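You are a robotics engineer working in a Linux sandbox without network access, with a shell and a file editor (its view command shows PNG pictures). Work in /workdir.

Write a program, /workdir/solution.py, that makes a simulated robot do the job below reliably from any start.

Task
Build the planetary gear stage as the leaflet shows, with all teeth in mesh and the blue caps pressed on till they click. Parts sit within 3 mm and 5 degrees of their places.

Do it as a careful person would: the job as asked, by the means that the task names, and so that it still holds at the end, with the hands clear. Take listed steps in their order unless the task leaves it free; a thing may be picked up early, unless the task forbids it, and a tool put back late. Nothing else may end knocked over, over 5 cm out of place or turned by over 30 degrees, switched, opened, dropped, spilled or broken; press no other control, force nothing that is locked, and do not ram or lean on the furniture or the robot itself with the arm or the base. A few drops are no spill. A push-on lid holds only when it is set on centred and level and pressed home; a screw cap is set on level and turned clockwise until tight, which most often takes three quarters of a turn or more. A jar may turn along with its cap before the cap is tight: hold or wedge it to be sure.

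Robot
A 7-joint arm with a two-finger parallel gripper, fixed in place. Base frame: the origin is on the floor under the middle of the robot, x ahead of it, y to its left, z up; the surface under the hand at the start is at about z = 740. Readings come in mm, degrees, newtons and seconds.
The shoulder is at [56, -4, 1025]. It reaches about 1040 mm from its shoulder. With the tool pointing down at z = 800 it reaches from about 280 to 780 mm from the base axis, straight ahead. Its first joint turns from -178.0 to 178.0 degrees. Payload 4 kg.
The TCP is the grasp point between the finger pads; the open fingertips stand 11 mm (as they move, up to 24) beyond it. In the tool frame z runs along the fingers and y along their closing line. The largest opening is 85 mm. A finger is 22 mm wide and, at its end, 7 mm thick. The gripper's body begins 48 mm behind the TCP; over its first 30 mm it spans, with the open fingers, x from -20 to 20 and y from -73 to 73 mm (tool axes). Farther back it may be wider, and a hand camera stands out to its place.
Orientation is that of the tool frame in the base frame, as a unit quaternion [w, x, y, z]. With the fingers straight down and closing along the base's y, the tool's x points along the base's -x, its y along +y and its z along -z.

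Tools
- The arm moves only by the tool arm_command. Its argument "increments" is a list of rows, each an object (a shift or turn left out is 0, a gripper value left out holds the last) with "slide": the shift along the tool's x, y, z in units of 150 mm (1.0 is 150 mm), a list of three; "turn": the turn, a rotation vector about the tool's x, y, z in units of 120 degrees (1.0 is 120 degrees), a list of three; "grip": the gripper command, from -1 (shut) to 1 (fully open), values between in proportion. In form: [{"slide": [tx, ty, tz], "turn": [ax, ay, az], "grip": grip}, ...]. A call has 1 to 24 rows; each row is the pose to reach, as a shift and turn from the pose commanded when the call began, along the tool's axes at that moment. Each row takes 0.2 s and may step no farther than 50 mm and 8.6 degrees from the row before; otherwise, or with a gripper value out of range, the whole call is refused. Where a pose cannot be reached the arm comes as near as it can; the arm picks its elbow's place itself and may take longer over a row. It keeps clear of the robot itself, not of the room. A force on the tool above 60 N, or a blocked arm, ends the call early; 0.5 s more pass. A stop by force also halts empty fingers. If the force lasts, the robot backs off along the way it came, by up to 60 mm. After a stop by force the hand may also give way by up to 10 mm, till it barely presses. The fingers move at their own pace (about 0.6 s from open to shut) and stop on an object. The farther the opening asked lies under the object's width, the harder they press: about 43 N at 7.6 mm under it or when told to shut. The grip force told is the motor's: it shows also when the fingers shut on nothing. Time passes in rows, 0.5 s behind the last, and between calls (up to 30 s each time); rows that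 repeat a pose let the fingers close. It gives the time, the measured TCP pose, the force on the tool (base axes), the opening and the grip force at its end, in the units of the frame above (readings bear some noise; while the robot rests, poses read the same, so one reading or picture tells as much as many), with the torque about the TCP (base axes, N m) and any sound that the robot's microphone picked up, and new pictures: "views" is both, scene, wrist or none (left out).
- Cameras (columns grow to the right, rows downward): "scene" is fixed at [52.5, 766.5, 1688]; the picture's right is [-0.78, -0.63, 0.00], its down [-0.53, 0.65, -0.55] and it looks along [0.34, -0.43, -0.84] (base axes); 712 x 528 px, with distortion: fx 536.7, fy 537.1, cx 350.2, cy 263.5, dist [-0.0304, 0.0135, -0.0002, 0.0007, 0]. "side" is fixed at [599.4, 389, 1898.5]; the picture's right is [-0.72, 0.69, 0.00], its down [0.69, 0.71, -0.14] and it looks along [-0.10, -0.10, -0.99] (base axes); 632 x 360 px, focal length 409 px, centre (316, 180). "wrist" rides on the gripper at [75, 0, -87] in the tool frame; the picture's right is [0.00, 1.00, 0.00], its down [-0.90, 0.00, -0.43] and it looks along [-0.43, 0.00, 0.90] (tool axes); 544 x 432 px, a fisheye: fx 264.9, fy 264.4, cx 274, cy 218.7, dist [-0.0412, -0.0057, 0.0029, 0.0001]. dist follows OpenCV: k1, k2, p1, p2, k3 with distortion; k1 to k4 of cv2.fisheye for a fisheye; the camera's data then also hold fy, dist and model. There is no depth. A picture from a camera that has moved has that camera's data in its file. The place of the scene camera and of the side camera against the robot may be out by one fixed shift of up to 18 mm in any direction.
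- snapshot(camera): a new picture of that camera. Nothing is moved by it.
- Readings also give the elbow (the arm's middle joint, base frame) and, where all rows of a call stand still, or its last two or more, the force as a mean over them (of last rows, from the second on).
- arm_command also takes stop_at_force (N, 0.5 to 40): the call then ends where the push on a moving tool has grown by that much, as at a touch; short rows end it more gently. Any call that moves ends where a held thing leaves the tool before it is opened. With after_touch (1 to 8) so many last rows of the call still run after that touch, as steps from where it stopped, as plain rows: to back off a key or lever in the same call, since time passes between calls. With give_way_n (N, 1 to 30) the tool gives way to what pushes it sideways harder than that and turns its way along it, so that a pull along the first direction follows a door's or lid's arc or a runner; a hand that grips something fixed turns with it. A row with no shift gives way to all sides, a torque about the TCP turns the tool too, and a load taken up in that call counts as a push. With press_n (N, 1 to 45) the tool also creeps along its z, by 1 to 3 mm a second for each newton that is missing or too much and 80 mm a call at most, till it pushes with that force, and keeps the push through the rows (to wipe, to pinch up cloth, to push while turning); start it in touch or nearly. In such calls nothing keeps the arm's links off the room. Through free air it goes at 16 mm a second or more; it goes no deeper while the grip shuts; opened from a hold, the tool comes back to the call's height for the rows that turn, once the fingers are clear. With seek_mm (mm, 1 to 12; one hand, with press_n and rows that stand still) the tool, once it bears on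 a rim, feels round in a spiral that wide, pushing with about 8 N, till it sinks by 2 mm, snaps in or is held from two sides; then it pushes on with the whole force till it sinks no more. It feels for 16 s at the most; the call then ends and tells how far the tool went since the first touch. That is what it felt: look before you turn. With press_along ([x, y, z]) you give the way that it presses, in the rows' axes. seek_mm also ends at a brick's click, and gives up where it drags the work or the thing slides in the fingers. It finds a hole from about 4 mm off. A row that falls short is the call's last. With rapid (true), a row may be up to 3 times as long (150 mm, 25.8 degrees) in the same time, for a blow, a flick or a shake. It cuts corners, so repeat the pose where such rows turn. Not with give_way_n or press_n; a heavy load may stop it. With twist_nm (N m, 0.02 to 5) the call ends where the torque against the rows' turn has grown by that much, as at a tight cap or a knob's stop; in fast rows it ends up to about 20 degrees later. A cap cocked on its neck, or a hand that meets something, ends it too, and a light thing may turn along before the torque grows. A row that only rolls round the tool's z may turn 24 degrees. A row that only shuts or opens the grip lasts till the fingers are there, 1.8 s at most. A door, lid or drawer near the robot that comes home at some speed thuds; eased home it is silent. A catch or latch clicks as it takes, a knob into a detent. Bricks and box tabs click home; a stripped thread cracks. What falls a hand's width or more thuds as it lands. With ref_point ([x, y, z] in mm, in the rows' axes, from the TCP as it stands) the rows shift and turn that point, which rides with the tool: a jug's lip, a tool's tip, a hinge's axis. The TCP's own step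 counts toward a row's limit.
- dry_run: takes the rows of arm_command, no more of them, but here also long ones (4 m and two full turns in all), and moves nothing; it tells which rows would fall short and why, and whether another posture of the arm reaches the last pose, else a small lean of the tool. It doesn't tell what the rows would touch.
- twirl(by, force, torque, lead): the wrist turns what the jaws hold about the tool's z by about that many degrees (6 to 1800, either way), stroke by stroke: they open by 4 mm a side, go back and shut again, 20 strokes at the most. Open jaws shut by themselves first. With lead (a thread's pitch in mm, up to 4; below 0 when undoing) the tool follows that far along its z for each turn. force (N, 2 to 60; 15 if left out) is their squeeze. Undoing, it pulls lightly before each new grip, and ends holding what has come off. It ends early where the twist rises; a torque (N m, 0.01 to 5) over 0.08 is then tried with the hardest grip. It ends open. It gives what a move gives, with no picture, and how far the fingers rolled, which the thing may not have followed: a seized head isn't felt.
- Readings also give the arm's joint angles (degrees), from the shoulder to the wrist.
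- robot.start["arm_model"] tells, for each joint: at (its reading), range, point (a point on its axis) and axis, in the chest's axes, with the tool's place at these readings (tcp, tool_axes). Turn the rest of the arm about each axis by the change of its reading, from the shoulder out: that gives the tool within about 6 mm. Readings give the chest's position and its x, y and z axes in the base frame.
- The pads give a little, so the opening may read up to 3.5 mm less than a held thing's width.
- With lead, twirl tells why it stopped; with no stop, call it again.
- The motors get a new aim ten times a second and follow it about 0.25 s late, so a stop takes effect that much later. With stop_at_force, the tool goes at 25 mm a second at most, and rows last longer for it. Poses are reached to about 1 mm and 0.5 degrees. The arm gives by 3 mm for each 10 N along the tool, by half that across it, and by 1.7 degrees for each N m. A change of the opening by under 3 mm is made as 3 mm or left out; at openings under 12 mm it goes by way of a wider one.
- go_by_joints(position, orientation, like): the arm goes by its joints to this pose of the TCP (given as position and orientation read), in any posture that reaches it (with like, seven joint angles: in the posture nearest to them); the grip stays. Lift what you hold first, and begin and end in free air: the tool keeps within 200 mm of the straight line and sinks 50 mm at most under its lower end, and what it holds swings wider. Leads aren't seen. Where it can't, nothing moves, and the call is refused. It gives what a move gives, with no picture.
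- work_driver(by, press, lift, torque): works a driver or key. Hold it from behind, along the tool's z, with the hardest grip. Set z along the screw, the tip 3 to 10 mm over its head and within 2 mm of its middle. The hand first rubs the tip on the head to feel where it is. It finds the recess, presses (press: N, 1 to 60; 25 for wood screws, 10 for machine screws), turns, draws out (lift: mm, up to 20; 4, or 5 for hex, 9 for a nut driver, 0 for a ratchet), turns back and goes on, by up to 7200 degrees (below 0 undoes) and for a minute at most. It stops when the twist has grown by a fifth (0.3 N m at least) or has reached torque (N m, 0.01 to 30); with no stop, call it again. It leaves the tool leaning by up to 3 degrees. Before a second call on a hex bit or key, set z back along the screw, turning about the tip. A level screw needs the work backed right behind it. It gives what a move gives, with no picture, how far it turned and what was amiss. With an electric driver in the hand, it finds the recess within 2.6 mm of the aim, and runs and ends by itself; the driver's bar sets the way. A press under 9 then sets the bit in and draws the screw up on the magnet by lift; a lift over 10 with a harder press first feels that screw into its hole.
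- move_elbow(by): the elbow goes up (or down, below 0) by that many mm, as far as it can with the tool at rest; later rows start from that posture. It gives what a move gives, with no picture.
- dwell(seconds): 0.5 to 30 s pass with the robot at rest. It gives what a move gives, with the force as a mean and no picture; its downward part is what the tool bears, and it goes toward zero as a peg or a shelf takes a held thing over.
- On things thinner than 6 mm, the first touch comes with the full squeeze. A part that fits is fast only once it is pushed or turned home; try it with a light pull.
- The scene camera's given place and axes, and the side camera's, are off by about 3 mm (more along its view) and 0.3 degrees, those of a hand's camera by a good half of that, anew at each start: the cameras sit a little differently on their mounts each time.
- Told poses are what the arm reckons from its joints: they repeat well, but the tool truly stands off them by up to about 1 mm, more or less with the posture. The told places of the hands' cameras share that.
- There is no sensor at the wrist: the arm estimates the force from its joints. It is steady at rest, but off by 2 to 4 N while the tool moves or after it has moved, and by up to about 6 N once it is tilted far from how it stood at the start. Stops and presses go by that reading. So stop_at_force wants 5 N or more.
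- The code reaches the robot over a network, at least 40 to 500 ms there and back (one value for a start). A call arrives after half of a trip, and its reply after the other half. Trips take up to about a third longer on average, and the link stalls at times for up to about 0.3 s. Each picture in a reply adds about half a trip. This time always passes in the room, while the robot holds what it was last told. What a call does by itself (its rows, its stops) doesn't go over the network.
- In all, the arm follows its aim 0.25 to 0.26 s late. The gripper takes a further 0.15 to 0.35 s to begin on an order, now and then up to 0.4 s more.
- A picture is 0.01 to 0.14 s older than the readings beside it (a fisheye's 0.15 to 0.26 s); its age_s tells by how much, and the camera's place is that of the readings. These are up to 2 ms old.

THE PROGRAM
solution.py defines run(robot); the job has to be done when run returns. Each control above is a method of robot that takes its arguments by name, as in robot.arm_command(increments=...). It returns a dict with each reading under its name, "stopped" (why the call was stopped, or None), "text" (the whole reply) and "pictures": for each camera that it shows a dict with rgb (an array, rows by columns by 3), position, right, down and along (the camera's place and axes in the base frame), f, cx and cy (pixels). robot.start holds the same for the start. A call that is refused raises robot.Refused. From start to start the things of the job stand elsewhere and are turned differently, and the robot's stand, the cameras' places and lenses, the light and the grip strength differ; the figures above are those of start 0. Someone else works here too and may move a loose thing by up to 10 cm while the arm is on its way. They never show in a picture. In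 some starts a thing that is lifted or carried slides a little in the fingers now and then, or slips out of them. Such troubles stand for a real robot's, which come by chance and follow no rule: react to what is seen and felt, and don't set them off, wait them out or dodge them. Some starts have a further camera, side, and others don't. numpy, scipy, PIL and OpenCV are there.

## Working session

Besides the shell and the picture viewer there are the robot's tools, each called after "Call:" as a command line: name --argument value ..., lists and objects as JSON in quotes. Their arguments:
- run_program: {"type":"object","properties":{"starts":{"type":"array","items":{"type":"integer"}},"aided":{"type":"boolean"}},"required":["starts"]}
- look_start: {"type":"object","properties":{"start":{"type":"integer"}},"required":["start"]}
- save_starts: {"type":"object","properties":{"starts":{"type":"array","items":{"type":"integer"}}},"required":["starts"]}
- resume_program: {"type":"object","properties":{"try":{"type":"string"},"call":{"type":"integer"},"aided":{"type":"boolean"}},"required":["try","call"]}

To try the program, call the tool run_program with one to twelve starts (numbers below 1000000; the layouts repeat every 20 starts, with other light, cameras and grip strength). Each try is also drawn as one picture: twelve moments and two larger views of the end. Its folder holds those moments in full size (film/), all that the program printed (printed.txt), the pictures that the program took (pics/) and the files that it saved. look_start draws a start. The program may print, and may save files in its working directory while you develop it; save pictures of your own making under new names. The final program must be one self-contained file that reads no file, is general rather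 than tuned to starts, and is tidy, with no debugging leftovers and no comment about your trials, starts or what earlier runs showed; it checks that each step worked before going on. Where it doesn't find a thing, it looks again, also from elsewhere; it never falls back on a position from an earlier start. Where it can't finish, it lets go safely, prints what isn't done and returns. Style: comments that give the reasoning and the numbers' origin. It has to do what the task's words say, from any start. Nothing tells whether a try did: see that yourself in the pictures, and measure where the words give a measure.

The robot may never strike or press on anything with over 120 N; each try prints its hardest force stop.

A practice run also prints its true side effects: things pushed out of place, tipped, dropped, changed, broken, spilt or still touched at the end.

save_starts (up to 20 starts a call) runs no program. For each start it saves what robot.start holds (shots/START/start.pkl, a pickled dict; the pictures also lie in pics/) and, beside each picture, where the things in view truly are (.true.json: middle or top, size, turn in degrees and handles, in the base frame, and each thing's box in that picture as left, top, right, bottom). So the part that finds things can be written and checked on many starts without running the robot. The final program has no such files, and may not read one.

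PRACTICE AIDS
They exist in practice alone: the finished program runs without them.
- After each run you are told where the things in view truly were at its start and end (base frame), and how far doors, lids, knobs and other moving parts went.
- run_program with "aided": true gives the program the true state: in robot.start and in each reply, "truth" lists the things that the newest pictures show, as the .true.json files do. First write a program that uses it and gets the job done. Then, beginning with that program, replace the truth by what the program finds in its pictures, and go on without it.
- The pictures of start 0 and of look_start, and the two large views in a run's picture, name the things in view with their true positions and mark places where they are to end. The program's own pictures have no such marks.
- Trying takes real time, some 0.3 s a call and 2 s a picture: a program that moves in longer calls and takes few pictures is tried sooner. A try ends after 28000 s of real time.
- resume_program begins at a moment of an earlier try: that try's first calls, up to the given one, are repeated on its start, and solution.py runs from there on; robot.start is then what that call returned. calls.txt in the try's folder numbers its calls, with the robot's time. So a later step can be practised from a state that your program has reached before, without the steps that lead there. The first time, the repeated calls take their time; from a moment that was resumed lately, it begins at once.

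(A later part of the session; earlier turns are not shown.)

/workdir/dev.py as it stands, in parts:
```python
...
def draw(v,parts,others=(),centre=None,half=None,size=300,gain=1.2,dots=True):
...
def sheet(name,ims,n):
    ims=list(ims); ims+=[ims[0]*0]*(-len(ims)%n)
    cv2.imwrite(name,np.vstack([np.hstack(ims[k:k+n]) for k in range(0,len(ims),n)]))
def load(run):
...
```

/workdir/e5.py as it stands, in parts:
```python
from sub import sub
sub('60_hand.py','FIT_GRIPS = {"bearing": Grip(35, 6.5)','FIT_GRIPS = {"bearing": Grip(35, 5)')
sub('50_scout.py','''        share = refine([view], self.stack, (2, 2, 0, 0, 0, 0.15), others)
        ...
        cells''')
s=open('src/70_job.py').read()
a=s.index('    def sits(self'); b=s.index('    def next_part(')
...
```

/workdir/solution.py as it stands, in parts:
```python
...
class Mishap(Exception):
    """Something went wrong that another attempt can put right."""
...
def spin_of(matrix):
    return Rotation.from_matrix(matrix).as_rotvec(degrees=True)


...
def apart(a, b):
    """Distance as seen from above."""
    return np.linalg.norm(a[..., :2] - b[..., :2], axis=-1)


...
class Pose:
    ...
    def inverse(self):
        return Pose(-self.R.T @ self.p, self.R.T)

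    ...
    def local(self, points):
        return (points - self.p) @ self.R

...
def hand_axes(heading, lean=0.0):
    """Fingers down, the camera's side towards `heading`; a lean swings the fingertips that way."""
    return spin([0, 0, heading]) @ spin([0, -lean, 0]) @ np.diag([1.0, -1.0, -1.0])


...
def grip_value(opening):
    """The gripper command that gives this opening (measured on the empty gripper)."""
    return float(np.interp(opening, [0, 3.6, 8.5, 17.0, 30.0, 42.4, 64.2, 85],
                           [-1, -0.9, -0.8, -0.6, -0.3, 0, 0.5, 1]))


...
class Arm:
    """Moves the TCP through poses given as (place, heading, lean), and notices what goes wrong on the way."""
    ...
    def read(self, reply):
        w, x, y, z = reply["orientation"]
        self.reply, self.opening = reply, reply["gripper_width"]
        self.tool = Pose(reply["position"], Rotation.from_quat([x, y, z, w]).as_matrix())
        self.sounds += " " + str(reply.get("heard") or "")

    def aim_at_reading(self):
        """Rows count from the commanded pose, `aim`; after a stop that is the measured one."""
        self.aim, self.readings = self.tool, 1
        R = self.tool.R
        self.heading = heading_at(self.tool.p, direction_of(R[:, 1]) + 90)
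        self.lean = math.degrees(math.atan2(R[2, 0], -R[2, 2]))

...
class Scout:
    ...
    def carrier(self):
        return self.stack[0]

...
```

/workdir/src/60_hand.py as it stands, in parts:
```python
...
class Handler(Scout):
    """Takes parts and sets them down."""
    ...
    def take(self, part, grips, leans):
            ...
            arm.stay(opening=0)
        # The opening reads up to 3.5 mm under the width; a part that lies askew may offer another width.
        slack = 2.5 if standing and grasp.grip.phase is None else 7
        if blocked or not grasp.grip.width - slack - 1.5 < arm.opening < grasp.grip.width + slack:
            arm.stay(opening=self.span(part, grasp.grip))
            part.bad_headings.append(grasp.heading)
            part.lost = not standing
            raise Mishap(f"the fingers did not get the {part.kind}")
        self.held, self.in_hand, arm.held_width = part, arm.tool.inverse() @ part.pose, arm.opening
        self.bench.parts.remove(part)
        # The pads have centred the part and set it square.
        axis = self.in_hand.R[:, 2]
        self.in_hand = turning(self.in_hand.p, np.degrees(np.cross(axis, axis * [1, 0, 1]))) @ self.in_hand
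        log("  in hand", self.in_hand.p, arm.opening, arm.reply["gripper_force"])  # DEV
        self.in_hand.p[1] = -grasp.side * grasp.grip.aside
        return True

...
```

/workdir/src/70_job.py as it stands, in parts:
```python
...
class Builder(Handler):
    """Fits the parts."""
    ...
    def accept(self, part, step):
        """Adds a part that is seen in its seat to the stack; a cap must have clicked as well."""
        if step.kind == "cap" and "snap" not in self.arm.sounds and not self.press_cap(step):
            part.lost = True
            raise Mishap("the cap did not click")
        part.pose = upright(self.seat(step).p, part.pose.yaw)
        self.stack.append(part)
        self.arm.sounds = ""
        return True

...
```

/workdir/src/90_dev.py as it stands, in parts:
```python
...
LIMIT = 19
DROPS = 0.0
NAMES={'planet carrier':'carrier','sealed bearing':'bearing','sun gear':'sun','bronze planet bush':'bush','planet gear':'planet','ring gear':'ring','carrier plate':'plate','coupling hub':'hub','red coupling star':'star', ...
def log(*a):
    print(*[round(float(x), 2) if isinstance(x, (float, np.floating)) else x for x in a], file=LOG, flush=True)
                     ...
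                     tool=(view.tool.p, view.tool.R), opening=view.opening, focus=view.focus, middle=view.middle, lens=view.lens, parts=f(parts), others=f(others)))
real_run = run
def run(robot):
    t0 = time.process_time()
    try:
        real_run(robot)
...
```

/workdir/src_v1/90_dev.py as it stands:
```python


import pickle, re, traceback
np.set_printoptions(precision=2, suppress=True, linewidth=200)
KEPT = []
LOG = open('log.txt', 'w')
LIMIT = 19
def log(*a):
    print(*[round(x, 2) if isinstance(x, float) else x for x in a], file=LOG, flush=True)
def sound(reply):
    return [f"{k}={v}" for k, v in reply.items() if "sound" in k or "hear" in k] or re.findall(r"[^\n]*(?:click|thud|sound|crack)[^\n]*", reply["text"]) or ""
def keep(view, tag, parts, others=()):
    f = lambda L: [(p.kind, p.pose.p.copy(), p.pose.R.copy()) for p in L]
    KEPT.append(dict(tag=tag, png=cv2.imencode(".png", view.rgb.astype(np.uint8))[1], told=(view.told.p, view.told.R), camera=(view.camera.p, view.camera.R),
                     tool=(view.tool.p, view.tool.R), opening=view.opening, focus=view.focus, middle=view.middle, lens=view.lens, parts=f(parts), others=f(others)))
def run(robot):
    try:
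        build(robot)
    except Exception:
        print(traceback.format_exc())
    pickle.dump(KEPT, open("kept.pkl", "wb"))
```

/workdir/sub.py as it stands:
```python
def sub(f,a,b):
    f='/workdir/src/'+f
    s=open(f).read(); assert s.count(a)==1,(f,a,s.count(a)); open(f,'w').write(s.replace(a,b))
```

```bash
cd /workdir; cat > e6.py <<'E'
from sub import sub
sub('70_job.py','''        self.stack.append(part)
        self.arm.sounds = ""
''','''        self.stack.append(part)
''')
sub('60_hand.py','''        self.held, self.in_hand, arm.held_width = part, arm.tool.inverse() @ part.pose, arm.opening
''','''        self.held, self.in_hand = part, arm.tool.inverse() @ part.pose
        arm.held_width, arm.sounds = arm.opening, ""
''')
sub('90_dev.py','''DROPS = 0.0
''','''DROPS = dict(lift=0.0, carry=0.0, stack=0.0)
''')
sub('90_dev.py','''real_run = run
def run(robot):
    t0 = time.process_time()
''','''PLAN = dict(kind=None, count={})
real_take, real_send, real_insert = Handler.take, Arm.send, Builder.see_held
def take(self, part, *a):
    got = real_take(self, part, *a)
    PLAN["kind"] = None
    if got and PLAN["count"].get(id(part), 0) < 1:
        u = random.random()
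        for kind, chance in DROPS.items():
            if 0 <= u < chance:
                PLAN.update(kind=kind, part=part, builder=self, seen=False, rows=random.randint(0, 1) if kind == "lift" else random.randint(2, 12))
            u -= chance
    return got
def see_held(self, view):
    PLAN["seen"] = True
    return real_insert(self, view)
def send(self, stops, opening=None, look=False, **options):
    kind = PLAN["kind"]
    if kind and self.held_width:
        at = None
        if kind in ("lift", "carry") and "stop_at_force" not in options:
            at = PLAN["rows"] if PLAN["rows"] < len(stops) else None
            PLAN["rows"] -= len(stops)
        elif kind == "stack" and "stop_at_force" in options and apart(stops[-1][0], PLAN["builder"].carrier.pose.p) < 100:
            at = random.randrange(len(stops)) if random.random() < (0.5 if not PLAN["seen"] else 1) else None
            at = min(at, 2) if at and PLAN["seen"] else at
        if at is not None:
            PLAN["kind"] = None
            PLAN["count"][id(PLAN["part"])] = 1
            stops = stops[:at + 4] if kind != "stack" else stops[:at + 1] + stops[at:at + 1] * 3
            rows = [{"slide": (self.aim.local(p) / 150).tolist(), "turn": (spin_of(self.aim.R.T @ hand_axes(h, l)) / 120).tolist(),
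                     **({"grip": grip_value(self.held_width + 7)} if k >= at else {})} for k, (p, h, l) in enumerate(stops)]
            self.read(self.robot.arm_command(increments=rows))
            self.aim_at_reading()
            log("  FORCED DROP", kind, PLAN["part"].kind, self.tool.p - PLAN["builder"].carrier.pose.p, self.reply.get("heard"))
            raise Mishap(f"forced drop {kind}")
    return real_send(self, stops, opening, look, **options)
Handler.take, Arm.send, Builder.see_held = take, send, see_held
real_run = run
def run(robot):
    t0 = time.process_time()
    random.seed(int(np.asarray(robot.start["pictures"]["wrist"]["rgb"]).sum()))
''')
E
python e6.py; sed -i 's/^DROPS = .*/DROPS = dict(lift=0.1, carry=0.3, stack=0.0)/' src/90_dev.py; cat src/*.py > solution.py; python -c "import solution"; rm -f log.txt
```

```text
(no output)
```

Call:
run_program --starts '[1,2,4,7]' --aided true

```text
start 1: the program ran to its end; ended at 2022 s after 633 calls; force stops 1, the hardest at 60 N; side effects: none; picture: runs/019_start1/film.png
truly, at the start (base frame, mm): planet carrier middle [510.0, 369.0, 773.0], turned -45.0 degrees; sealed bearing middle [526.0, 94.0, 745.0], turned 92.0 degrees; sealed bearing middle [668.0, 382.0, 745.0], turned -143.0 degrees; sun gear middle [428.0, 185.0, 778.0], turned -23.0 degrees; bronze planet bush middle [640.0, 343.0, 755.0], turned -36.0 degrees; planet gear middle [216.0, 503.0, 752.0], turned 95.0 degrees; bronze planet bush middle [640.0, -1.0, 755.0], turned 35.0 degrees; planet gear middle [289.0, 690.0, 752.0], turned 155.0 degrees; bronze planet bush middle [606.0, 231.0, 755.0], turned 99.0 degrees; planet gear middle [141.0, 543.0, 752.0], turned -113.0 degrees; bronze planet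 bush middle [507.0, 200.0, 755.0], turned -179.0 degrees; planet gear middle [257.0, 345.0, 752.0], turned -170.0 degrees; ring gear middle [377.0, 548.0, 748.0], turned 14.0 degrees; carrier plate middle [364.0, 287.0, 749.0], turned 132.0 degrees; coupling hub middle [859.0, -4.0, 754.0], turned 158.0 degrees; red coupling star middle [855.0, 150.0, 746.0], turned -69.0 degrees
truly, at the end (base frame, mm): planet carrier middle [511.0, 369.0, 773.0], turned -45.0 degrees; sealed bearing middle [511.0, 369.0, 807.0], turned -20.0 degrees; sealed bearing middle [510.0, 370.0, 759.0], turned -167.0 degrees; sun gear middle [510.0, 370.0, 792.0], turned -144.0 degrees; bronze planet bush middle [535.0, 394.0, 775.0], turned -93.0 degrees; planet gear middle [486.0, 395.0, 778.0], turned -176.0 degrees; bronze planet bush middle [535.0, 345.0, 775.0], turned -9.0 degrees; planet gear middle [485.0, 345.0, 778.0], turned -17.0 degrees; bronze planet bush middle [486.0, 394.0, 775.0], turned -147.0 degrees; planet gear middle [535.0, 344.0, 778.0], turned 118.0 degrees; bronze planet bush middle [486.0, 345.0, 775.0], turned 43.0 degrees; planet gear middle [536.0, 394.0, 778.0], turned -131.0 degrees; ring gear middle [510.0, 370.0, 774.0], turned -52.0 degrees; carrier plate middle [511.0, 369.0, 800.0], turned 45.0 degrees; coupling hub middle [511.0, 370.0, 827.0], turned 150.0 degrees; red coupling star middle [511.0, 370.0, 837.0], turned -30.0 degrees
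  forced drop carry
  forced drop carry
  forced drop carry
  forced drop carry
  forced drop lift
  the part slipped
  forced drop lift
  forced drop lift
  the part slipped
  forced drop carry
  forced drop carry
  the part slipped
  forced drop carry
  forced drop carry
  the part slipped
  forced drop carry
The gear stage is built.

start 2: the program ran to its end; ended at 1317 s after 419 calls; force stops 0; side effects: none; picture: runs/019_start2/film.png
truly, at the start (base frame, mm): planet carrier middle [399.0, 454.0, 773.0], turned -117.0 degrees; sealed bearing middle [560.0, 142.0, 745.0], turned -52.0 degrees; sealed bearing middle [226.0, 345.0, 745.0], turned 5.0 degrees; sun gear middle [293.0, 307.0, 778.0], turned -138.0 degrees; bronze planet bush middle [594.0, 404.0, 755.0], turned -75.0 degrees; planet gear middle [8.0, 527.0, 752.0], turned -178.0 degrees; bronze planet bush middle [393.0, 236.0, 755.0], turned -133.0 degrees; planet gear middle [241.0, 789.0, 752.0], turned -74.0 degrees; bronze planet bush middle [730.0, 80.0, 755.0], turned 171.0 degrees; planet gear middle [133.0, 660.0, 752.0], turned 135.0 degrees; bronze planet bush middle [347.0, 284.0, 755.0], turned 92.0 degrees; planet gear middle [-43.0, 672.0, 752.0], turned 112.0 degrees; ring gear middle [270.0, 633.0, 748.0], turned -42.0 degrees; carrier plate middle [129.0, 455.0, 749.0], turned -56.0 degrees; coupling hub middle [496.0, 182.0, 754.0], turned 119.0 degrees; red coupling star middle [499.0, 64.0, 746.0], turned 23.0 degrees
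truly, at the end (base frame, mm): planet carrier middle [399.0, 454.0, 773.0], turned -117.0 degrees; sealed bearing middle [399.0, 454.0, 807.0], turned -65.0 degrees; sealed bearing middle [399.0, 454.0, 759.0], turned -38.0 degrees; sun gear middle [399.0, 455.0, 792.0], turned -177.0 degrees; bronze planet bush middle [415.0, 485.0, 775.0], turned -34.0 degrees; planet gear middle [368.0, 470.0, 778.0], turned -115.0 degrees; bronze planet bush middle [368.0, 470.0, 775.0], turned -15.0 degrees; planet gear middle [415.0, 486.0, 778.0], turned -49.0 degrees; bronze planet bush middle [383.0, 423.0, 775.0], turned 57.0 degrees; planet gear middle [430.0, 439.0, 778.0], turned 18.0 degrees; bronze planet bush middle [430.0, 438.0, 775.0], turned 19.0 degrees; planet gear middle [383.0, 423.0, 778.0], turned -70.0 degrees; ring gear middle [399.0, 454.0, 774.0], turned -100.0 degrees; carrier plate middle [399.0, 454.0, 800.0], turned -117.0 degrees; coupling hub middle [399.0, 455.0, 827.0], turned 106.0 degrees; red coupling star middle [400.0, 455.0, 837.0], turned 46.0 degrees
  forced drop carry
  forced drop carry
  forced drop carry
  the ring is not where it was
  forced drop lift
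  forced drop carry
  forced drop carry
  forced drop carry
The gear stage is built.

start 4: the program ran to its end; ended at 1346 s after 433 calls; force stops 0; side effects: none; picture: runs/019_start4/film.png
truly, at the start (base frame, mm): planet carrier middle [443.0, 370.0, 773.0], turned -37.0 degrees; sealed bearing middle [286.0, 329.0, 745.0], turned 88.0 degrees; sealed bearing middle [351.0, 260.0, 745.0], turned 43.0 degrees; sun gear middle [748.0, 137.0, 778.0], turned 122.0 degrees; bronze planet bush middle [576.0, 435.0, 755.0], turned -92.0 degrees; planet gear middle [139.0, 502.0, 752.0], turned 89.0 degrees; bronze planet bush middle [646.0, 209.0, 755.0], turned -135.0 degrees; planet gear middle [69.0, 552.0, 752.0], turned -156.0 degrees; bronze planet bush middle [600.0, 197.0, 755.0], turned 117.0 degrees; planet gear middle [99.0, 648.0, 752.0], turned -78.0 degrees; bronze planet bush middle [669.0, -44.0, 755.0], turned -112.0 degrees; planet gear middle [203.0, 616.0, 752.0], turned -92.0 degrees; ring gear middle [350.0, 567.0, 748.0], turned -67.0 degrees; carrier plate middle [244.0, 443.0, 749.0], turned -67.0 degrees; coupling hub middle [753.0, 310.0, 754.0], turned 87.0 degrees; red coupling star middle [660.0, 393.0, 746.0], turned -104.0 degrees
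truly, at the end (base frame, mm): planet carrier middle [443.0, 370.0, 773.0], turned -37.0 degrees; sealed bearing middle [444.0, 370.0, 807.0], turned 40.0 degrees; sealed bearing middle [444.0, 370.0, 759.0], turned 11.0 degrees; sun gear middle [444.0, 370.0, 792.0], turned 118.0 degrees; bronze planet bush middle [471.0, 349.0, 775.0], turned -160.0 degrees; planet gear middle [472.0, 350.0, 778.0], turned -40.0 degrees; bronze planet bush middle [416.0, 391.0, 775.0], turned -20.0 degrees; planet gear middle [416.0, 391.0, 778.0], turned -107.0 degrees; bronze planet bush middle [464.0, 398.0, 775.0], turned 152.0 degrees; planet gear middle [423.0, 342.0, 778.0], turned 95.0 degrees; planet gear middle [464.0, 398.0, 778.0], turned -108.0 degrees; ring gear middle [444.0, 370.0, 774.0], turned -120.0 degrees; carrier plate middle [444.0, 370.0, 800.0], turned -127.0 degrees; coupling hub middle [444.0, 370.0, 827.0], turned 71.0 degrees; red coupling star middle [444.0, 370.0, 837.0], turned -49.0 degrees; blue pin cap middle [471.0, 349.0, 804.0], turned -62.0 degrees
  forced drop carry
  the bush is not where it was
  forced drop carry
  forced drop lift
  forced drop carry
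  forced drop carry
  forced drop carry
The gear stage is built.

start 7: the program ran to its end; ended at 1293 s after 414 calls; force stops 1, the hardest at 60 N; side effects: none; picture: runs/019_start7/film.png
truly, at the start (base frame, mm): planet carrier middle [602.0, 421.0, 773.0], turned -33.0 degrees; sealed bearing middle [728.0, -3.0, 745.0], turned -95.0 degrees; sealed bearing middle [379.0, 292.0, 745.0], turned -141.0 degrees; sun gear middle [723.0, 101.0, 778.0], turned -135.0 degrees; bronze planet bush middle [860.0, 183.0, 755.0], turned -98.0 degrees; planet gear middle [473.0, 349.0, 752.0], turned 119.0 degrees; bronze planet bush middle [698.0, 155.0, 755.0], turned -145.0 degrees; planet gear middle [401.0, 725.0, 752.0], turned 167.0 degrees; bronze planet bush middle [469.0, 231.0, 755.0], turned -103.0 degrees; planet gear middle [155.0, 574.0, 752.0], turned 52.0 degrees; bronze planet bush middle [656.0, 103.0, 755.0], turned 58.0 degrees; planet gear middle [200.0, 643.0, 752.0], turned -86.0 degrees; ring gear middle [464.0, 573.0, 748.0], turned 86.0 degrees; carrier plate middle [330.0, 438.0, 749.0], turned 75.0 degrees; coupling hub middle [575.0, 129.0, 754.0], turned -19.0 degrees; red coupling star middle [809.0, 308.0, 746.0], turned -109.0 degrees
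truly, at the end (base frame, mm): planet carrier middle [602.0, 421.0, 773.0], turned -33.0 degrees; sealed bearing middle [603.0, 422.0, 807.0], turned -83.0 degrees; sealed bearing middle [602.0, 422.0, 759.0], turned -171.0 degrees; sun gear middle [602.0, 422.0, 792.0], turned -137.0 degrees; bronze planet bush middle [583.0, 392.0, 775.0], turned 128.0 degrees; planet gear middle [632.0, 403.0, 778.0], turned 47.0 degrees; bronze planet bush middle [621.0, 451.0, 775.0], turned -111.0 degrees; planet gear middle [621.0, 451.0, 778.0], turned 159.0 degrees; bronze planet bush middle [632.0, 403.0, 775.0], turned -132.0 degrees; planet gear middle [584.0, 392.0, 778.0], turned -132.0 degrees; bronze planet bush middle [573.0, 440.0, 775.0], turned -134.0 degrees; planet gear middle [573.0, 440.0, 778.0], turned -20.0 degrees; ring gear middle [603.0, 422.0, 774.0], turned 46.0 degrees; carrier plate middle [602.0, 422.0, 800.0], turned 57.0 degrees; coupling hub middle [603.0, 422.0, 827.0], turned -33.0 degrees; red coupling star middle [603.0, 422.0, 837.0], turned -94.0 degrees
  forced drop carry
  the bush is not where it was
  forced drop lift
  forced drop carry
  forced drop carry
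  the bush is not seen in its seat
  forced drop lift
  forced drop carry
The gear stage is built.
```

```bash
cd /workdir; grep -E "^==|FORCED|FIND|MISHAP|SET DOWN|PRESS CAP|above 60|60 N|limit|blocked|tilt [1-9]+[0-9]* room" runs/019_start1/log.txt | cut -c1-200 | sed -E 's/ +/ /g'
```

```text
== bearing None 103.3
 SET DOWN bearing [574.87 162.34 765.83] turn -0 lean 3 True
 FORCED DROP carry bearing [ 63.4 -207. 115.85] thud
 MISHAP forced drop carry None 123.5
 FIND bearing [575.26 161.73 745.5 ] 20.47 -> [574.69 161.51 744.13] 1 0.97 TRUE off [ 0.69 -0.49 -0.87] tilt 0
== sun None 177.8
 FORCED DROP carry sun [ 0.32 0.08 87.65] None
 MISHAP forced drop carry None 203.1
 SET DOWN sun [ 87.69 639.54 816.62] turn -90 lean 0 True
== bush 0 258.4
== bush 1 292.9
== bush 2 323.9
== bush 3 359.2
== planet 0 395.1
 FORCED DROP carry planet [ 24.05 25.17 139.35] None
 MISHAP forced drop carry None 414.8
 FIND planet [437.02 446.7 752. ] 22.88 -> [437.81 446.59 751.62] 0 0.93 TRUE off [ 0.81 0.59 -0.38] tilt 0
 SET DOWN planet [346.7 409.64 764.46] turn 90 lean 0 True
== planet 1 526.9
 FORCED DROP carry planet [-114.81 42.91 96.45] None
 MISHAP forced drop carry None 545.7
 FIND planet [309.09 414.95 752. ] 23.07 -> [309.43 414.2 751.92] 0 0.93 TRUE off [ 0.43 0.2 -0.08] tilt 0
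== planet 2 624.6
 SET DOWN planet [252.37 610.11 765.14] turn -0 lean 3 True
 FORCED DROP lift planet [-258.96 241.5 76.15] None
 MISHAP forced drop lift None 653.0
 FIND planet [288.9 688.02 752. ] 22.58 -> [289.2 688.55 751.65] 0 0.92 TRUE off [ 1.2 0.55 -0.35] tilt 0
 SET DOWN planet [252.4 610.23 764.89] turn -0 lean 3 True
 MISHAP the part slipped stopped in row 4: the held thing left the tool; the commanded pose is now the measured one 744.3
 FIND planet [252.24 612.6 752. ] 22.61 -> [252.31 612.25 752.08] 0 0.92 TRUE off [0.31 0.25 0.08] tilt 0
== planet 3 825.7
 FORCED DROP lift planet [-336.05 141.46 90.45] None
 MISHAP forced drop lift None 848.7
 FIND planet [140.53 544.46 752. ] 22.72 -> [141.07 544.31 751.47] 0 0.92 TRUE off [ 0.07 0.31 -0.53] tilt 0
== ring None 923.1
 FORCED DROP lift ring [-53.72 79.84 79.85] None
 MISHAP forced drop lift None 945.6
 FIND ring [377.04 553.9 748. ] 32.75 -> [380.35 551.62 747.63] 0 0.87 TRUE off [ 0.35 0.62 -0.37] tilt 0
== plate None 1023.4
 MISHAP the part slipped stopped in row 5: the held thing left the tool; the commanded pose is now the measured one 1042.9
 FIND plate [374.12 292.99 749. ] 37.35 -> [373.81 292.48 748.44] 0 0.97 TRUE off [ 0.81 0.48 -0.56] tilt 0
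== cap 0 1121.2
 FORCED DROP carry cap [ 75.57 -71.9 81.05] None
 MISHAP forced drop carry None 1145.8
 FIND cap [590.76 175.13 747. ] 15.95 -> [590.3 174.14 748.23] 35 0.71 
 grasp cap range 560 tilt 35 room 39.5 turn 70 lean 35 (18, 3.5)
 SET DOWN cap [593.62 169.87 768.98] turn 90 lean -0 True
== cap 1 1225.3
 FORCED DROP carry cap [ 61.64 -175.07 76.65] None
 MISHAP forced drop carry None 1243.5
 FIND cap [614.79 164.23 747. ] 15.53 -> [614.48 163.65 748.29] 36 0.71 
 grasp cap range 580 tilt 36 room 43.4 turn 69 lean 35 (18, 3.5)
 SET DOWN cap [619.88 151.44 768.69] turn 90 lean -1 True
== cap 2 1328.8
 SET DOWN cap [690.48 111.17 765.02] turn -0 lean 3 True
== cap 3 1393.9
 MISHAP the part slipped stopped in row 12: the held thing left the tool; the commanded pose is now the measured one 1418.3
 FIND cap [556.46 288.85 747. ] 16.01 -> [556.18 288.23 746.88] 180 0.86 
 grasp cap range 574 tilt 180 room 8.4 turn 89 lean 0 (18, 3.5)
 SET DOWN cap [540.41 199.01 768.01] turn 90 lean 0 False
 FORCED DROP carry cap [ 29.61 -170.75 78.05] None
 MISHAP forced drop carry None 1478.8
 FIND cap [542.16 198.75 747. ] 15.46 -> [541.81 199.01 746.84] 179 0.89 
 grasp cap range 521 tilt 179 room 15.6 turn -1 lean 40 (18, 3.5)
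 SET DOWN cap [548.92 178.47 759.1 ] turn -88 lean -50 False
 FIND cap [542.98 197.88 747. ] 15.4 -> [543.26 197.93 748.41] 81 0.79 
 grasp cap range 522 tilt 81 room 22.6 turn 89 lean 55 (18, 3.5)
 SET DOWN cap [574.45 165.41 768.54] turn 92 lean 46 False
 FIND cap [567.91 183.08 747. ] 15.34 -> [568.36 183.18 748.27] 82 0.77 
 grasp cap range 540 tilt 82 room 19.8 turn 91 lean 55 (18, 3.5)
 SET DOWN cap [600.37 148.45 768.61] turn 92 lean 47 False
 FIND cap [595.42 167.83 747. ] 15.2 -> [595.5 167.94 748.36] 82 0.78 
 grasp cap range 561 tilt 82 room 4.5 turn -90 lean 40 (18, 3.5)
 SET DOWN cap [598.96 152.91 760.94] turn -88 lean -42 True
== bearing None 1725.0
 FORCED DROP carry bearing [ 0.3 0.47 90.25] None
 MISHAP forced drop carry None 1754.8
 SET DOWN bearing [503.11 230.7 768.2 ] turn -0 lean 0 True
 MISHAP the part slipped stopped in row 6: the held thing left the tool; the commanded pose is now the measured one 1766.0
 FIND bearing [518.85 205.5 745.5 ] 20.7 -> [518.13 205.37 745.1 ] 1 0.97 TRUE off [ 1.13 -0.63 0.1 ] tilt 180
== hub None 1821.6
 SET DOWN hub [696.19 -0. 767.88] turn 0 lean 18 True
 FORCED DROP carry hub [ 48.05 -144.15 97.25] None
 MISHAP forced drop carry None 1875.0
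 FIND hub [606.38 128.62 754.5 ] 23.04 -> [606.2 129.2 754.36] 0 0.85 TRUE off [ 1.2 -0.8 0.36] tilt 0
== star None 1941.2
 SET DOWN star [686.5 110.47 766.97] turn 0 lean 21 True
```

```bash
cd /workdir; grep -h "^    call" runs/019_start*/log.txt | sed -E 's/.*\] //; s/row [0-9]+//' | sort | uniq -c; grep -h -E "^==|seated" runs/019_start{1,2}/log.txt | awk '/^==/{k=$2; next}{print k, $0}' | sed -E 's/ +/ /g' | sort -s -k1,1 | cut -c1-130
```

```text
    122  
     16  snap
     25 : the force on the tool changed 
      8 : the force on the tool changed  
      2 : the force on the tool passed i 
      1 : the held thing left the tool; 
     15 : the held thing left the tool;  
bearing seated [ 0.92 0.89 0.69 0.01 -0.28 -0.16 -0.11 -0.11 -0.14] -0.0 TRUE off [ 0.93 0.74 -0.45] tilt 0
bearing seated [ 0.91 0.88 0.73 0.36 -0.08 -0.26 -0.21 -0.16 -0.18] -0.0 TRUE off [2.08 0.37 1.55] tilt 180
bearing seated [ 0.91 0.86 0.6 -0.06 -0.27 -0.17 -0.14 -0.14 -0.14] -0.0 TRUE off [-0.12 1.09 -0.84] tilt 0
bearing seated [ 0.95 0.8 0.2 -0.13 -0.17 -0.13 -0.15 -0.23 -0.27] 0.0 TRUE off [0.87 0.76 1.16] tilt 0
bush seated [0.46 0.43 0.35 0.24 0.19 0.18 0.12 0.09 0.1 ] 0.0 TRUE off [ 1.35 -0.36 0.3 ] tilt 0
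bush seated [ 0.53 0.51 0.43 0.31 0.17 0.09 -0. -0.06 -0.1 ] -0.0 TRUE off [0.51 0.31 0.3 ] tilt 0
bush seated [ 0.56 0.52 0.42 0.3 0.12 0.02 0. -0.06 -0.08] -0.0 TRUE off [ 0.71 -1.41 0.3 ] tilt 0
bush seated [ 0.61 0.58 0.47 0.36 0.22 0.11 0.06 -0.04 -0.04] -0.0 TRUE off [0.88 0.03 0.3 ] tilt 0
bush seated [ 0.66 0.62 0.51 0.27 0.09 0.04 -0.08 -0.32 -0.3 ] 0.0 TRUE off [-0.24 0.64 -0.09] tilt 0
bush seated [ 0.51 0.47 0.42 0.25 0.06 -0.07 -0.1 -0.24 -0.3 ] 0.0 TRUE off [-0.69 0.35 -0.09] tilt 0
bush seated [ 0.33 0.29 0.27 0.19 -0.01 -0.01 -0. -0.11 -0.15] 0.0 TRUE off [-0.41 -0.94 -0.09] tilt 0
cap seated [ 0.7 0.69 0.61 0.33 0.15 0.1 0.07 0.04 -0.07] 0.0 
cap seated [ 0.7 0.69 0.66 0.42 0.17 0.09 0.07 0.05 -0.01] -0.0 
cap seated [ 0.7 0.68 0.6 0.42 0.23 0.11 0.04 0.03 -0. ] -0.0 
cap seated [ 0.71 0.69 0.61 0.33 0.16 0.08 0.06 0.04 -0.06] 0.0 
cap seated [0.83 0.81 0.77 0.61 0.41 0.27 0.17 0.08 0.04] 0.0 
cap seated [0.75 0.74 0.68 0.47 0.27 0.21 0.14 0.08 0.02] 0.0 
cap seated [ 0.68 0.66 0.54 0.26 0.1 0.07 0.05 0.01 -0.09] 0.0 
cap seated [0.78 0.75 0.67 0.5 0.33 0.2 0.12 0.04 0.01] 0.0 
hub seated [ 0.54 0.49 0.29 0.06 0.1 0.11 0.08 0.02 -0.05] -16.12 TRUE off [ 0.85 -0.71 1.55] tilt 0
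hub seated [ 0.57 0.33 0.14 0.07 0.14 0.11 0.03 -0.01 -0.06] 13.57 TRUE off [0.66 0.14 1.16] tilt 0
planet seated [ 0.51 0.47 0.33 0.08 -0.07 -0.12 -0.18 -0.25 -0.24] -0.22 TRUE off [0.66 0.11 0.05] tilt 0
planet seated [ 0.54 0.5 0.45 0.12 -0.09 -0.13 -0.12 -0.11 -0.18] -1.63 TRUE off [0.64 0.92 0.05] tilt 0
planet seated [ 0.47 0.46 0.29 0.1 -0.01 -0.16 -0.14 -0.16 -0.15] -0.04 TRUE off [ 0.03 -0.5 0.05] tilt 0
planet seated [ 0.49 0.46 0.35 0.14 0.01 -0.04 -0.1 -0.13 -0.17] -1.89 TRUE off [ 1.29 -0.79 0.05] tilt 0
planet seated [ 0.66 0.64 0.45 -0.05 -0.04 -0.13 -0.17 -0.26 -0.21] -6.63 TRUE off [-0.71 0.84 -0.34] tilt 0
planet seated [ 0.67 0.58 0.25 0.09 0.02 -0.02 -0.16 -0.16 -0.19] -1.92 TRUE off [-0.48 0.74 -0.34] tilt 0
planet seated [ 0.65 0.55 0.09 0.04 -0.02 -0.1 -0.11 -0.15 -0.25] 0.06 TRUE off [-0.77 -0.18 -0.34] tilt 0
planet seated [ 0.62 0.6 0.1 0.04 -0.02 -0.14 -0.14 -0.15 -0.17] 0.04 TRUE off [-0.01 -0.16 -0.34] tilt 0
plate seated [ 0.83 0.77 0.45 0.23 0.12 -0. -0.08 -0.16 -0.15] 0.06 TRUE off [ 1.66 -0.7 0.05] tilt 0
plate seated [ 0.8 0.72 0.42 0.21 0.07 -0.01 -0.09 -0.14 -0.16] 1.01 TRUE off [-0.01 0.39 -0.34] tilt 0
ring seated [0.63 0.54 0.3 0.25 0.21 0.17 0.1 0.06 0.01] 0.14 TRUE off [ 0.76 -0.03 0.05] tilt 0
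ring seated [0.73 0.64 0.38 0.3 0.23 0.17 0.08 0.05 0.04] 0.21 TRUE off [ 0.13 0.08 -0.34] tilt 0
star seated [ 0.87 0.64 0.23 0. -0.05 -0.04 -0.05 -0.06 -0.09] 0.02 TRUE off [1.37 0.72 0.3 ] tilt 0
star seated [ 0.85 0.53 0.19 0.01 0.03 0.07 0.05 -0.02 -0.07] -0.21 TRUE off [-0.46 0.02 -0.09] tilt 0
sun seated [ 0.79 0.75 0.62 0.32 0.17 0.14 0.08 -0.04 0.01] -4.07 TRUE off [ 0.49 0.45 -0.45] tilt 0
sun seated [ 0.66 0.62 0.35 0.15 0.13 0.08 0.02 -0.03 -0.01] -10.04 TRUE off [-0.15 -0.48 -0.84] tilt 0
```

```bash
cd /workdir; grep -B7 -A8 "passed i" runs/019_start*/log.txt | cut -d- -f2- | cut -c1-170 | sed -E 's/ +/ /g'
```

```text
 grasp cap range 640 tilt 0 room 61.4 turn 0 lean 0 (18, 3.5)
 see [-0.11 0.42 -0.08] 0.0 0.79 0.87
 in hand [-0.15 -0.1 27.83] 17.8 45.4
 held [-0.68 -0.29 0.23] [-0. 0. 0.] 0 0 0.4 0.52 [0.4 0.38 0.27 0.06 0.07 0.08 0.07 0.05] 
 stack [-0.51 -0.34 0. ] -0.07 0.58
 call pres32 [0.44 0.44 2.32] [-5.2 -5.2 32.6] snap
 pressed [ 0.44 0.44 -0.68] ['snap']
3.1] [0.6 0.5 5.1] row 1: the force on the tool passed i 
 stack [-0.04 0.02 0. ] -0.05 0.61
 seated [ 0.7 0.68 0.6 0.42 0.23 0.11 0.04 0.03 -0. ] -0.0 
== cap 3 1393.9
 stack [0.27 0.53 0. ] 0.12 0.63
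 grasp cap range 701 tilt 0 room 66.0 turn 0 lean 0 (18, 3.5)
 see [ 0.31 -1.36 0.05] 0.0 0.74 0.84
 grasp cap range 701 tilt 0 room 65.7 turn 0 lean 0 (18, 3.5)
 see [-0.12 0.2 0.4 ] 0.0 0.72 0.83
-
 grasp bush range 559 tilt 0 room 17.8 turn 0 lean 0 (16, 14)
 see [-0.08 0.06 -0.25] 0.0 0.91 0.69
 in hand [ 0.11 -0.16 38.16] 15.6 31.6
 held [-0.74 0.22 0.44] [-0. -0. 0.02] 0 0 0.82 0.71 [ 0.82 0.56 -0.27 -0.3 -0.33 -0.35 -0.23 -0.17] TRUE off [-0.6 -0.02 -0.35] tilt 0
 stack [-0.52 0.28 0. ] -0.0 0.83
 call pres20 [0.38 0.48 2.45] [-5.8 -3.1 19.8] 
 pressed [ 0.38 0.48 -0.55] []
1. -13.4] [1.6 0.1 1.7] row 1: the force on the tool passed i 
 stack [ 0.13 -0.03 0. ] 0.02 0.65
 seated [ 0.38 0.34 0.29 0.19 0.04 -0.03 -0.1 -0.24 -0.22] -0.0 TRUE off [-0.55 0.47 0.34] tilt 0
== bush 1 328.4
 stack [ 0.17 -0.03 -0. ] -0.04 0.76
 grasp bush range 657 tilt 0 room 37.5 turn 0 lean 4 (16, 14)
 see [0.16 0.09 0.09] 0.0 0.88 0.76
 grasp bush range 657 tilt 0 room 37.7 turn 0 lean 4 (16, 14)
 see [ 0.04 -0.06 -0.77] -0.0 0.92 0.74
```

```bash
cd /workdir; for s in 2 4 7; do echo "## $s"; grep -E "FORCED|FIND|MISHAP [^f]|SET DOWN.*False|PRESS CAP|tilt [1-9]+[0-9]* room" runs/019_start$s/log.txt | cut -c1-200 | sed -E 's/ +/ /g'; done; grep -h -E "^==|seated" runs/019_start{2,4,7}/log.txt | awk '/^==/{k=$2; next}{print k, $0}' | sed -E 's/ +/ /g' | grep -E "^(bush|hub)" | cut -c1-130
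```

```text
## 2
 FORCED DROP carry bearing [-113.74 -49.63 118.84] thud
 FIND bearing [241.53 365.06 745.5 ] 20.67 -> [242.85 365.66 745.48] 0 0.98 TRUE off [-0.15 0.66 0.48] tilt 0
 FORCED DROP carry sun [-20.5 -29.39 154.04] None
 FIND sun [331.41 364.59 760. ] 20.17 -> [333.4 367.15 777.51] 0 0.95 TRUE off [-0.6 0.15 -0.49] tilt 0
 FORCED DROP carry bush [ 15.71 30.97 115.94] None
 FIND bush [411.43 485.91 755.25] 15.2 -> [415.02 485.04 774.99] 1 0.53 TRUE off [ 0.02 0.04 -0.01] tilt 0
 MISHAP the ring is not where it was None 687.6
 FIND ring [195.07 662.38 748. ] 33.54 -> [201.12 661.47 747.44] 0 0.91 TRUE off [ 0.12 0.47 -0.56] tilt 0
 FORCED DROP lift cap [ 28.72 -165.58 76.54] None
 FIND cap [446.32 249.06 747. ] 15.46 -> [445.8 249.05 746.83] 2 0.78 
 FORCED DROP carry bearing [ 39.1 -173.12 87.94] None
 FIND bearing [552.87 227.96 745.5 ] 20.8 -> [551.57 227.86 745.35] 1 0.99 TRUE off [-0.43 -0.14 0.35] tilt 0
 FORCED DROP carry hub [ -5.24 -116.82 98.14] None
 FIND hub [423.02 253.49 754.5 ] 22.77 -> [423.42 253.9 754.53] 0 0.85 TRUE off [ 0.42 -0.1 0.53] tilt 0
 FORCED DROP carry star [ 0.1 0.97 141.74] None
 FIND star [473.57 378.51 746.25] 16.72 -> [476.52 373.82 754.41] 27 0.88 TRUE off [-0.48 0.82 -0.59] tilt 28
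 grasp star range 560 tilt 27 room 9.0 turn -86 lean -5 (40, 4)
## 4
 FORCED DROP carry bearing [ 0.13 -0.18 43.27] None
 MISHAP the bush is not where it was None 234.9
 FIND bush [591.44 385.91 755.25] 16.56 -> [591.36 384.59 755.47] 0 0.93 TRUE off [0.36 0.59 0.47] tilt 0
 FORCED DROP carry plate [ 0.44 0.13 130.37] None
 FIND plate [355.89 405.07 749. ] 25.96 -> [369.47 402.83 778.95] 44 0.85 TRUE off [ 0.47 -0.17 -0.05] tilt 44
 grasp plate range 509 tilt 44 room 11.9 turn -81 lean 30 (44, 8)
 FORCED DROP lift cap [ 247.19 -321.93 75.47] None
 FIND cap [730.84 11.99 747. ] 15.89 -> [731.09 12.65 746.8 ] 3 0.84 
 FORCED DROP carry cap [ 180.62 -262.28 76.87] None
 FIND cap [653.6 67.97 747. ] 15.53 -> [653.92 68.99 746.98] 178 0.86 
 grasp cap range 598 tilt 178 room 72.1 turn 65 lean -40 (18, 3.5)
 SET DOWN cap [657.72 56.66 759.6 ] turn 92 lean 48 False
 FIND cap [655.62 76.09 747. ] 15.34 -> [655.5 76.4 748.83] 98 0.76 
 grasp cap range 601 tilt 98 room 37.5 turn -87 lean 60 (18, 3.5)
 FORCED DROP carry hub [ 225.17 -178.39 76.57] None
 FIND hub [671.53 193.61 754.5 ] 22.72 -> [672.07 194.78 754.39] 0 0.86 TRUE off [0.07 0.78 0.39] tilt 0
 FORCED DROP carry star [ 216.95 -151.51 74.47] None
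 FIND star [671.92 227.31 746.25] 19.5 -> [672.32 227.96 746.3 ] 1 0.95 TRUE off [ 0.32 -0.04 0.3 ] tilt 0
## 7
 FORCED DROP carry sun [ 0.52 0.23 141.71] None
 FIND sun [614.33 436.46 785.09] 26.67 -> [601.63 421.1 792.17] 1 0.6 TRUE off [0.63 0.1 0.17] tilt 0
 MISHAP the bush is not where it was None 225.0
 FIND bush [567.15 229.51 755.25] 16.82 -> [569.09 229.62 755.11] 0 0.92 TRUE off [ 0.09 -0.38 0.11] tilt 0
 FORCED DROP lift bush [ -16.18 -152.02 87.91] None
 FIND bush [569.53 231.17 755.25] 16.12 -> [570.11 229.43 755.05] 0 0.9 TRUE off [ 0.11 -0.57 0.05] tilt 0
 FORCED DROP carry bush [ -5.11 -162.18 88.01] None
 FIND bush [635.86 186.86 755.25] 16.51 -> [637.12 184.66 754.83] 0 0.92 TRUE off [ 0.12 -0.34 -0.17] tilt 0
 FORCED DROP carry bush [ -34.23 -158.07 87.81] None
 FIND bush [588.26 231.34 755.25] 16.18 -> [589.34 229.7 754.96] 0 0.91 TRUE off [ 0.34 -0.3 -0.04] tilt 0
 MISHAP the bush is not seen in its seat None 556.9
 FIND bush [583.91 391.51 755.25] 15.59 -> [582.9 391.51 775.7 ] 2 0.51 TRUE off [-0.1 -0.49 0.7 ] tilt 0
 FORCED DROP lift planet [-254.64 257.54 77.61] None
 FIND planet [401.67 725.4 752. ] 22.83 -> [402.09 725.59 752.49] 0 0.95 TRUE off [0.09 0.59 0.49] tilt 0
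 FORCED DROP carry hub [ -1.86 -72.77 113.31] None
 FIND hub [588.52 259.83 754.5 ] 22.96 -> [589.33 260.68 754.51] 1 0.82 TRUE off [ 0.33 -0.32 0.51] tilt 0
bush seated [ 0.66 0.62 0.51 0.27 0.09 0.04 -0.08 -0.32 -0.3 ] 0.0 TRUE off [-0.24 0.64 -0.09] tilt 0
bush seated [ 0.51 0.47 0.42 0.25 0.06 -0.07 -0.1 -0.24 -0.3 ] 0.0 TRUE off [-0.69 0.35 -0.09] tilt 0
bush seated [ 0.33 0.29 0.27 0.19 -0.01 -0.01 -0. -0.11 -0.15] 0.0 TRUE off [-0.41 -0.94 -0.09] tilt 0
hub seated [ 0.57 0.33 0.14 0.07 0.14 0.11 0.03 -0.01 -0.06] 13.57 TRUE off [0.66 0.14 1.16] tilt 0
bush seated [ 0.55 0.5 0.41 0.27 0.18 0.09 0.03 -0.06 -0.08] -0.0 TRUE off [0.11 0.14 0.28] tilt 0
bush seated [ 0.5 0.44 0.32 0.19 0.15 0.1 0.04 -0.01 -0.02] 0.0 TRUE off [0.4 1.16 0.28] tilt 0
bush seated [ 0.6 0.55 0.47 0.32 0.21 0.15 0.03 -0.14 -0.1 ] -0.0 TRUE off [-0.1 -0.41 0.28] tilt 0
bush seated [ 0.31 0.27 0.23 0.14 0.03 -0.01 -0.05 -0.16 -0.12] 0.0 TRUE off [-0.08 0.18 0.28] tilt 0
hub seated [ 0.46 0.4 0.18 0.02 -0. 0.12 0.08 0.04 -0.04] -9.95 TRUE off [1.53 0.63 1.53] tilt 0
bush seated [ 0.38 0.34 0.29 0.19 0.04 -0.03 -0.1 -0.24 -0.22] -0.0 TRUE off [-0.55 0.47 0.34] tilt 0
bush seated [ 0.41 0.38 0.33 0.24 0.09 0.01 -0.09 -0.15 -0.19] 0.0 TRUE off [-0.86 -1.08 0.34] tilt 0
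bush seated [ 0.52 0.47 0.39 0.22 0.09 0.04 -0.01 -0.21 -0.32] -0.0 TRUE off [ 0.01 -0.55 0.34] tilt 0
bush seated [ 0.2 0.17 0.14 0.08 -0.1 -0.15 -0.22 -0.21 -0.19] 0.0 TRUE off [-0.77 -0.51 0.34] tilt 0
hub seated [ 0.5 0.32 0.11 0.01 0.04 0.07 0.04 0.01 -0.06] -3.29 TRUE off [ 1.23 -0.24 1.59] tilt 0
```

```bash
cd /workdir; grep -B9 " 328.4 s" runs/019_start7/calls.txt; grep -n "press_n\|def release\|def let_go" -A3 src_v1/*.py | head -70
```

```text
79 310.5 s arm_command
80 311.7 s arm_command
81 314.9 s arm_command
82 316.3 s arm_command
83 318.0 s arm_command
84 322.4 s arm_command
85 324.2 s arm_command
86 325.9 s arm_command
87 327.1 s arm_command
88 328.4 s arm_command
src_v1/10_arm.py:91:        if reply["stopped"] or np.linalg.norm(self.p - p) > 5 or "press_n" in options:
src_v1/10_arm.py-92-            self.reset_aim()
src_v1/10_arm.py-93-        else:
src_v1/10_arm.py-94-            self.samples = min(self.samples + 1, 8)
--
src_v1/50_job.py:202:    def let_go(self, spare):
src_v1/50_job.py-203-        arm, part = self.arm, self.held
src_v1/50_job.py-204-        part.pose = upright(Pose(arm.p, arm.R).place(self.in_hand.p), (Pose(arm.p, arm.R) @ self.in_hand).yaw)
src_v1/50_job.py-205-        self.fingers(self.grip.width + 2 * spare)
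--
src_v1/50_job.py:351:            reply = arm.send([(arm.aim_p, arm.aim_R)] * 6, press_n=25 if kind == "cap" else 14, seek_mm=3, views="wrist")
src_v1/50_job.py-352-            log("  SEEK", arm.p - p, reply["stopped"], sound(reply))
src_v1/50_job.py-353-            keep(self.view(), "seek", [part], self.stack)
src_v1/50_job.py-354-            if arm.p[2] - p[2] < 2.5:
--
src_v1/50_job.py:356:        reply = arm.send([(arm.aim_p, arm.aim_R)] * 5, press_n=32 if kind == 'cap' else 20, views="wrist")
src_v1/50_job.py-357-        log("  press", arm.p - p, np.array(reply["force"]), sound(reply))
src_v1/50_job.py-358-        part.pose = self.seat(kind, pin, height)
src_v1/50_job.py-359-        keep(self.view(), "seated", [part], self.stack)
```

```bash
cd /workdir; cp solution.py /tmp/keep_solution.py; cat > solution.py <<'E'
import numpy as np
def run(robot):
    s=robot.start
    z0=s["position"][2]
    def show(tag,r): print(tag, round(r["position"][2]-z0,1), r["force"], r["gripper_width"], r["stopped"], [l for l in r["text"].split("\n") if "press" in l or "crept" in l or "note" in l])
    show("start",s)
    show("p20",robot.arm_command(increments=[{}]*5,press_n=20))
    show("dwell",robot.dwell(seconds=0.5))
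    for k in range(3): show("p4",robot.arm_command(increments=[{}]*4,press_n=4))
    show("open",robot.arm_command(increments=[{"grip":-0.45}]))
    show("up40",robot.arm_command(increments=[{"slide":[0,0,-20/150]},{"slide":[0,0,-40/150]}]))
E
```

```text
(no output)
```

Call:
resume_program --try "019_start7" --call 84

```text
start 7: the program ran to its end; ended at 333 s after 7 calls; force stops 0; side effects: none; picture: runs/020_start7/film.png
truly, at the start (base frame, mm): planet carrier middle [602.0, 421.0, 773.0], turned -33.0 degrees; sealed bearing middle [728.0, -3.0, 745.0], turned -95.0 degrees; sealed bearing middle [379.0, 292.0, 745.0], turned -141.0 degrees; sun gear middle [723.0, 101.0, 778.0], turned -135.0 degrees; bronze planet bush middle [860.0, 183.0, 755.0], turned -98.0 degrees; planet gear middle [473.0, 349.0, 752.0], turned 119.0 degrees; bronze planet bush middle [698.0, 155.0, 755.0], turned -145.0 degrees; planet gear middle [401.0, 725.0, 752.0], turned 167.0 degrees; bronze planet bush middle [469.0, 231.0, 755.0], turned -103.0 degrees; planet gear middle [155.0, 574.0, 752.0], turned 52.0 degrees; bronze planet bush middle [656.0, 103.0, 755.0], turned 58.0 degrees; planet gear middle [200.0, 643.0, 752.0], turned -86.0 degrees; ring gear middle [464.0, 573.0, 748.0], turned 86.0 degrees; carrier plate middle [330.0, 438.0, 749.0], turned 75.0 degrees; coupling hub middle [575.0, 129.0, 754.0], turned -19.0 degrees; red coupling star middle [809.0, 308.0, 746.0], turned -109.0 degrees
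truly, at the end (base frame, mm): planet carrier middle [602.0, 421.0, 773.0], turned -33.0 degrees; sealed bearing middle [728.0, -3.0, 745.0], turned -95.0 degrees; sealed bearing middle [602.0, 421.0, 760.0], turned -172.0 degrees; sun gear middle [601.0, 421.0, 792.0], turned -142.0 degrees; bronze planet bush middle [860.0, 183.0, 755.0], turned -98.0 degrees; planet gear middle [473.0, 349.0, 752.0], turned 119.0 degrees; bronze planet bush middle [698.0, 155.0, 755.0], turned -145.0 degrees; planet gear middle [401.0, 725.0, 752.0], turned 167.0 degrees; bronze planet bush middle [632.0, 402.0, 775.0], turned -141.0 degrees; planet gear middle [155.0, 574.0, 752.0], turned 52.0 degrees; bronze planet bush middle [656.0, 103.0, 755.0], turned 58.0 degrees; planet gear middle [200.0, 643.0, 752.0], turned -86.0 degrees; ring gear middle [464.0, 573.0, 748.0], turned 86.0 degrees; carrier plate middle [330.0, 438.0, 749.0], turned 75.0 degrees; coupling hub middle [575.0, 129.0, 754.0], turned -19.0 degrees; red coupling star middle [809.0, 308.0, 746.0], turned -109.0 degrees
start 0.0 [0.3, 1.4, 5.0] 15.6 None []
p20 -0.1 [-6.0, -2.8, 19.7] 15.6 None []
dwell -0.1 [-5.9, -2.8, 19.6] 15.6 None []
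p4 -0.1 [-0.3, 1.2, 4.7] 15.6 None []
p4 -0.1 [-0.3, 3.8, 4.0] 15.6 None []
p4 -0.1 [-0.3, 3.8, 4.1] 15.6 None []
open -1.1 [1.9, 2.0, 1.2] 23.7 None []
up40 40.3 [1.5, 1.4, 0.1] 23.7 None []
```

```bash
cd /workdir; cp /tmp/keep_solution.py solution.py; export OMP_NUM_THREADS=1 OPENBLAS_NUM_THREADS=1; cat > r1.py <<'E'
from dev import *
ims=[]
for run in ('019_start7','019_start4'):
    V=[v for v in load(run) if v.tag=='seated']
    for v in V:
        p=v.parts[-1]
        if p.kind in('bush','hub'):
            ims.append(draw(v,[p],v.others,size=300,half=28))
sheet('v/insp.png',ims,5)
print(len(ims))
E
python r1.py
```

```text
10
```

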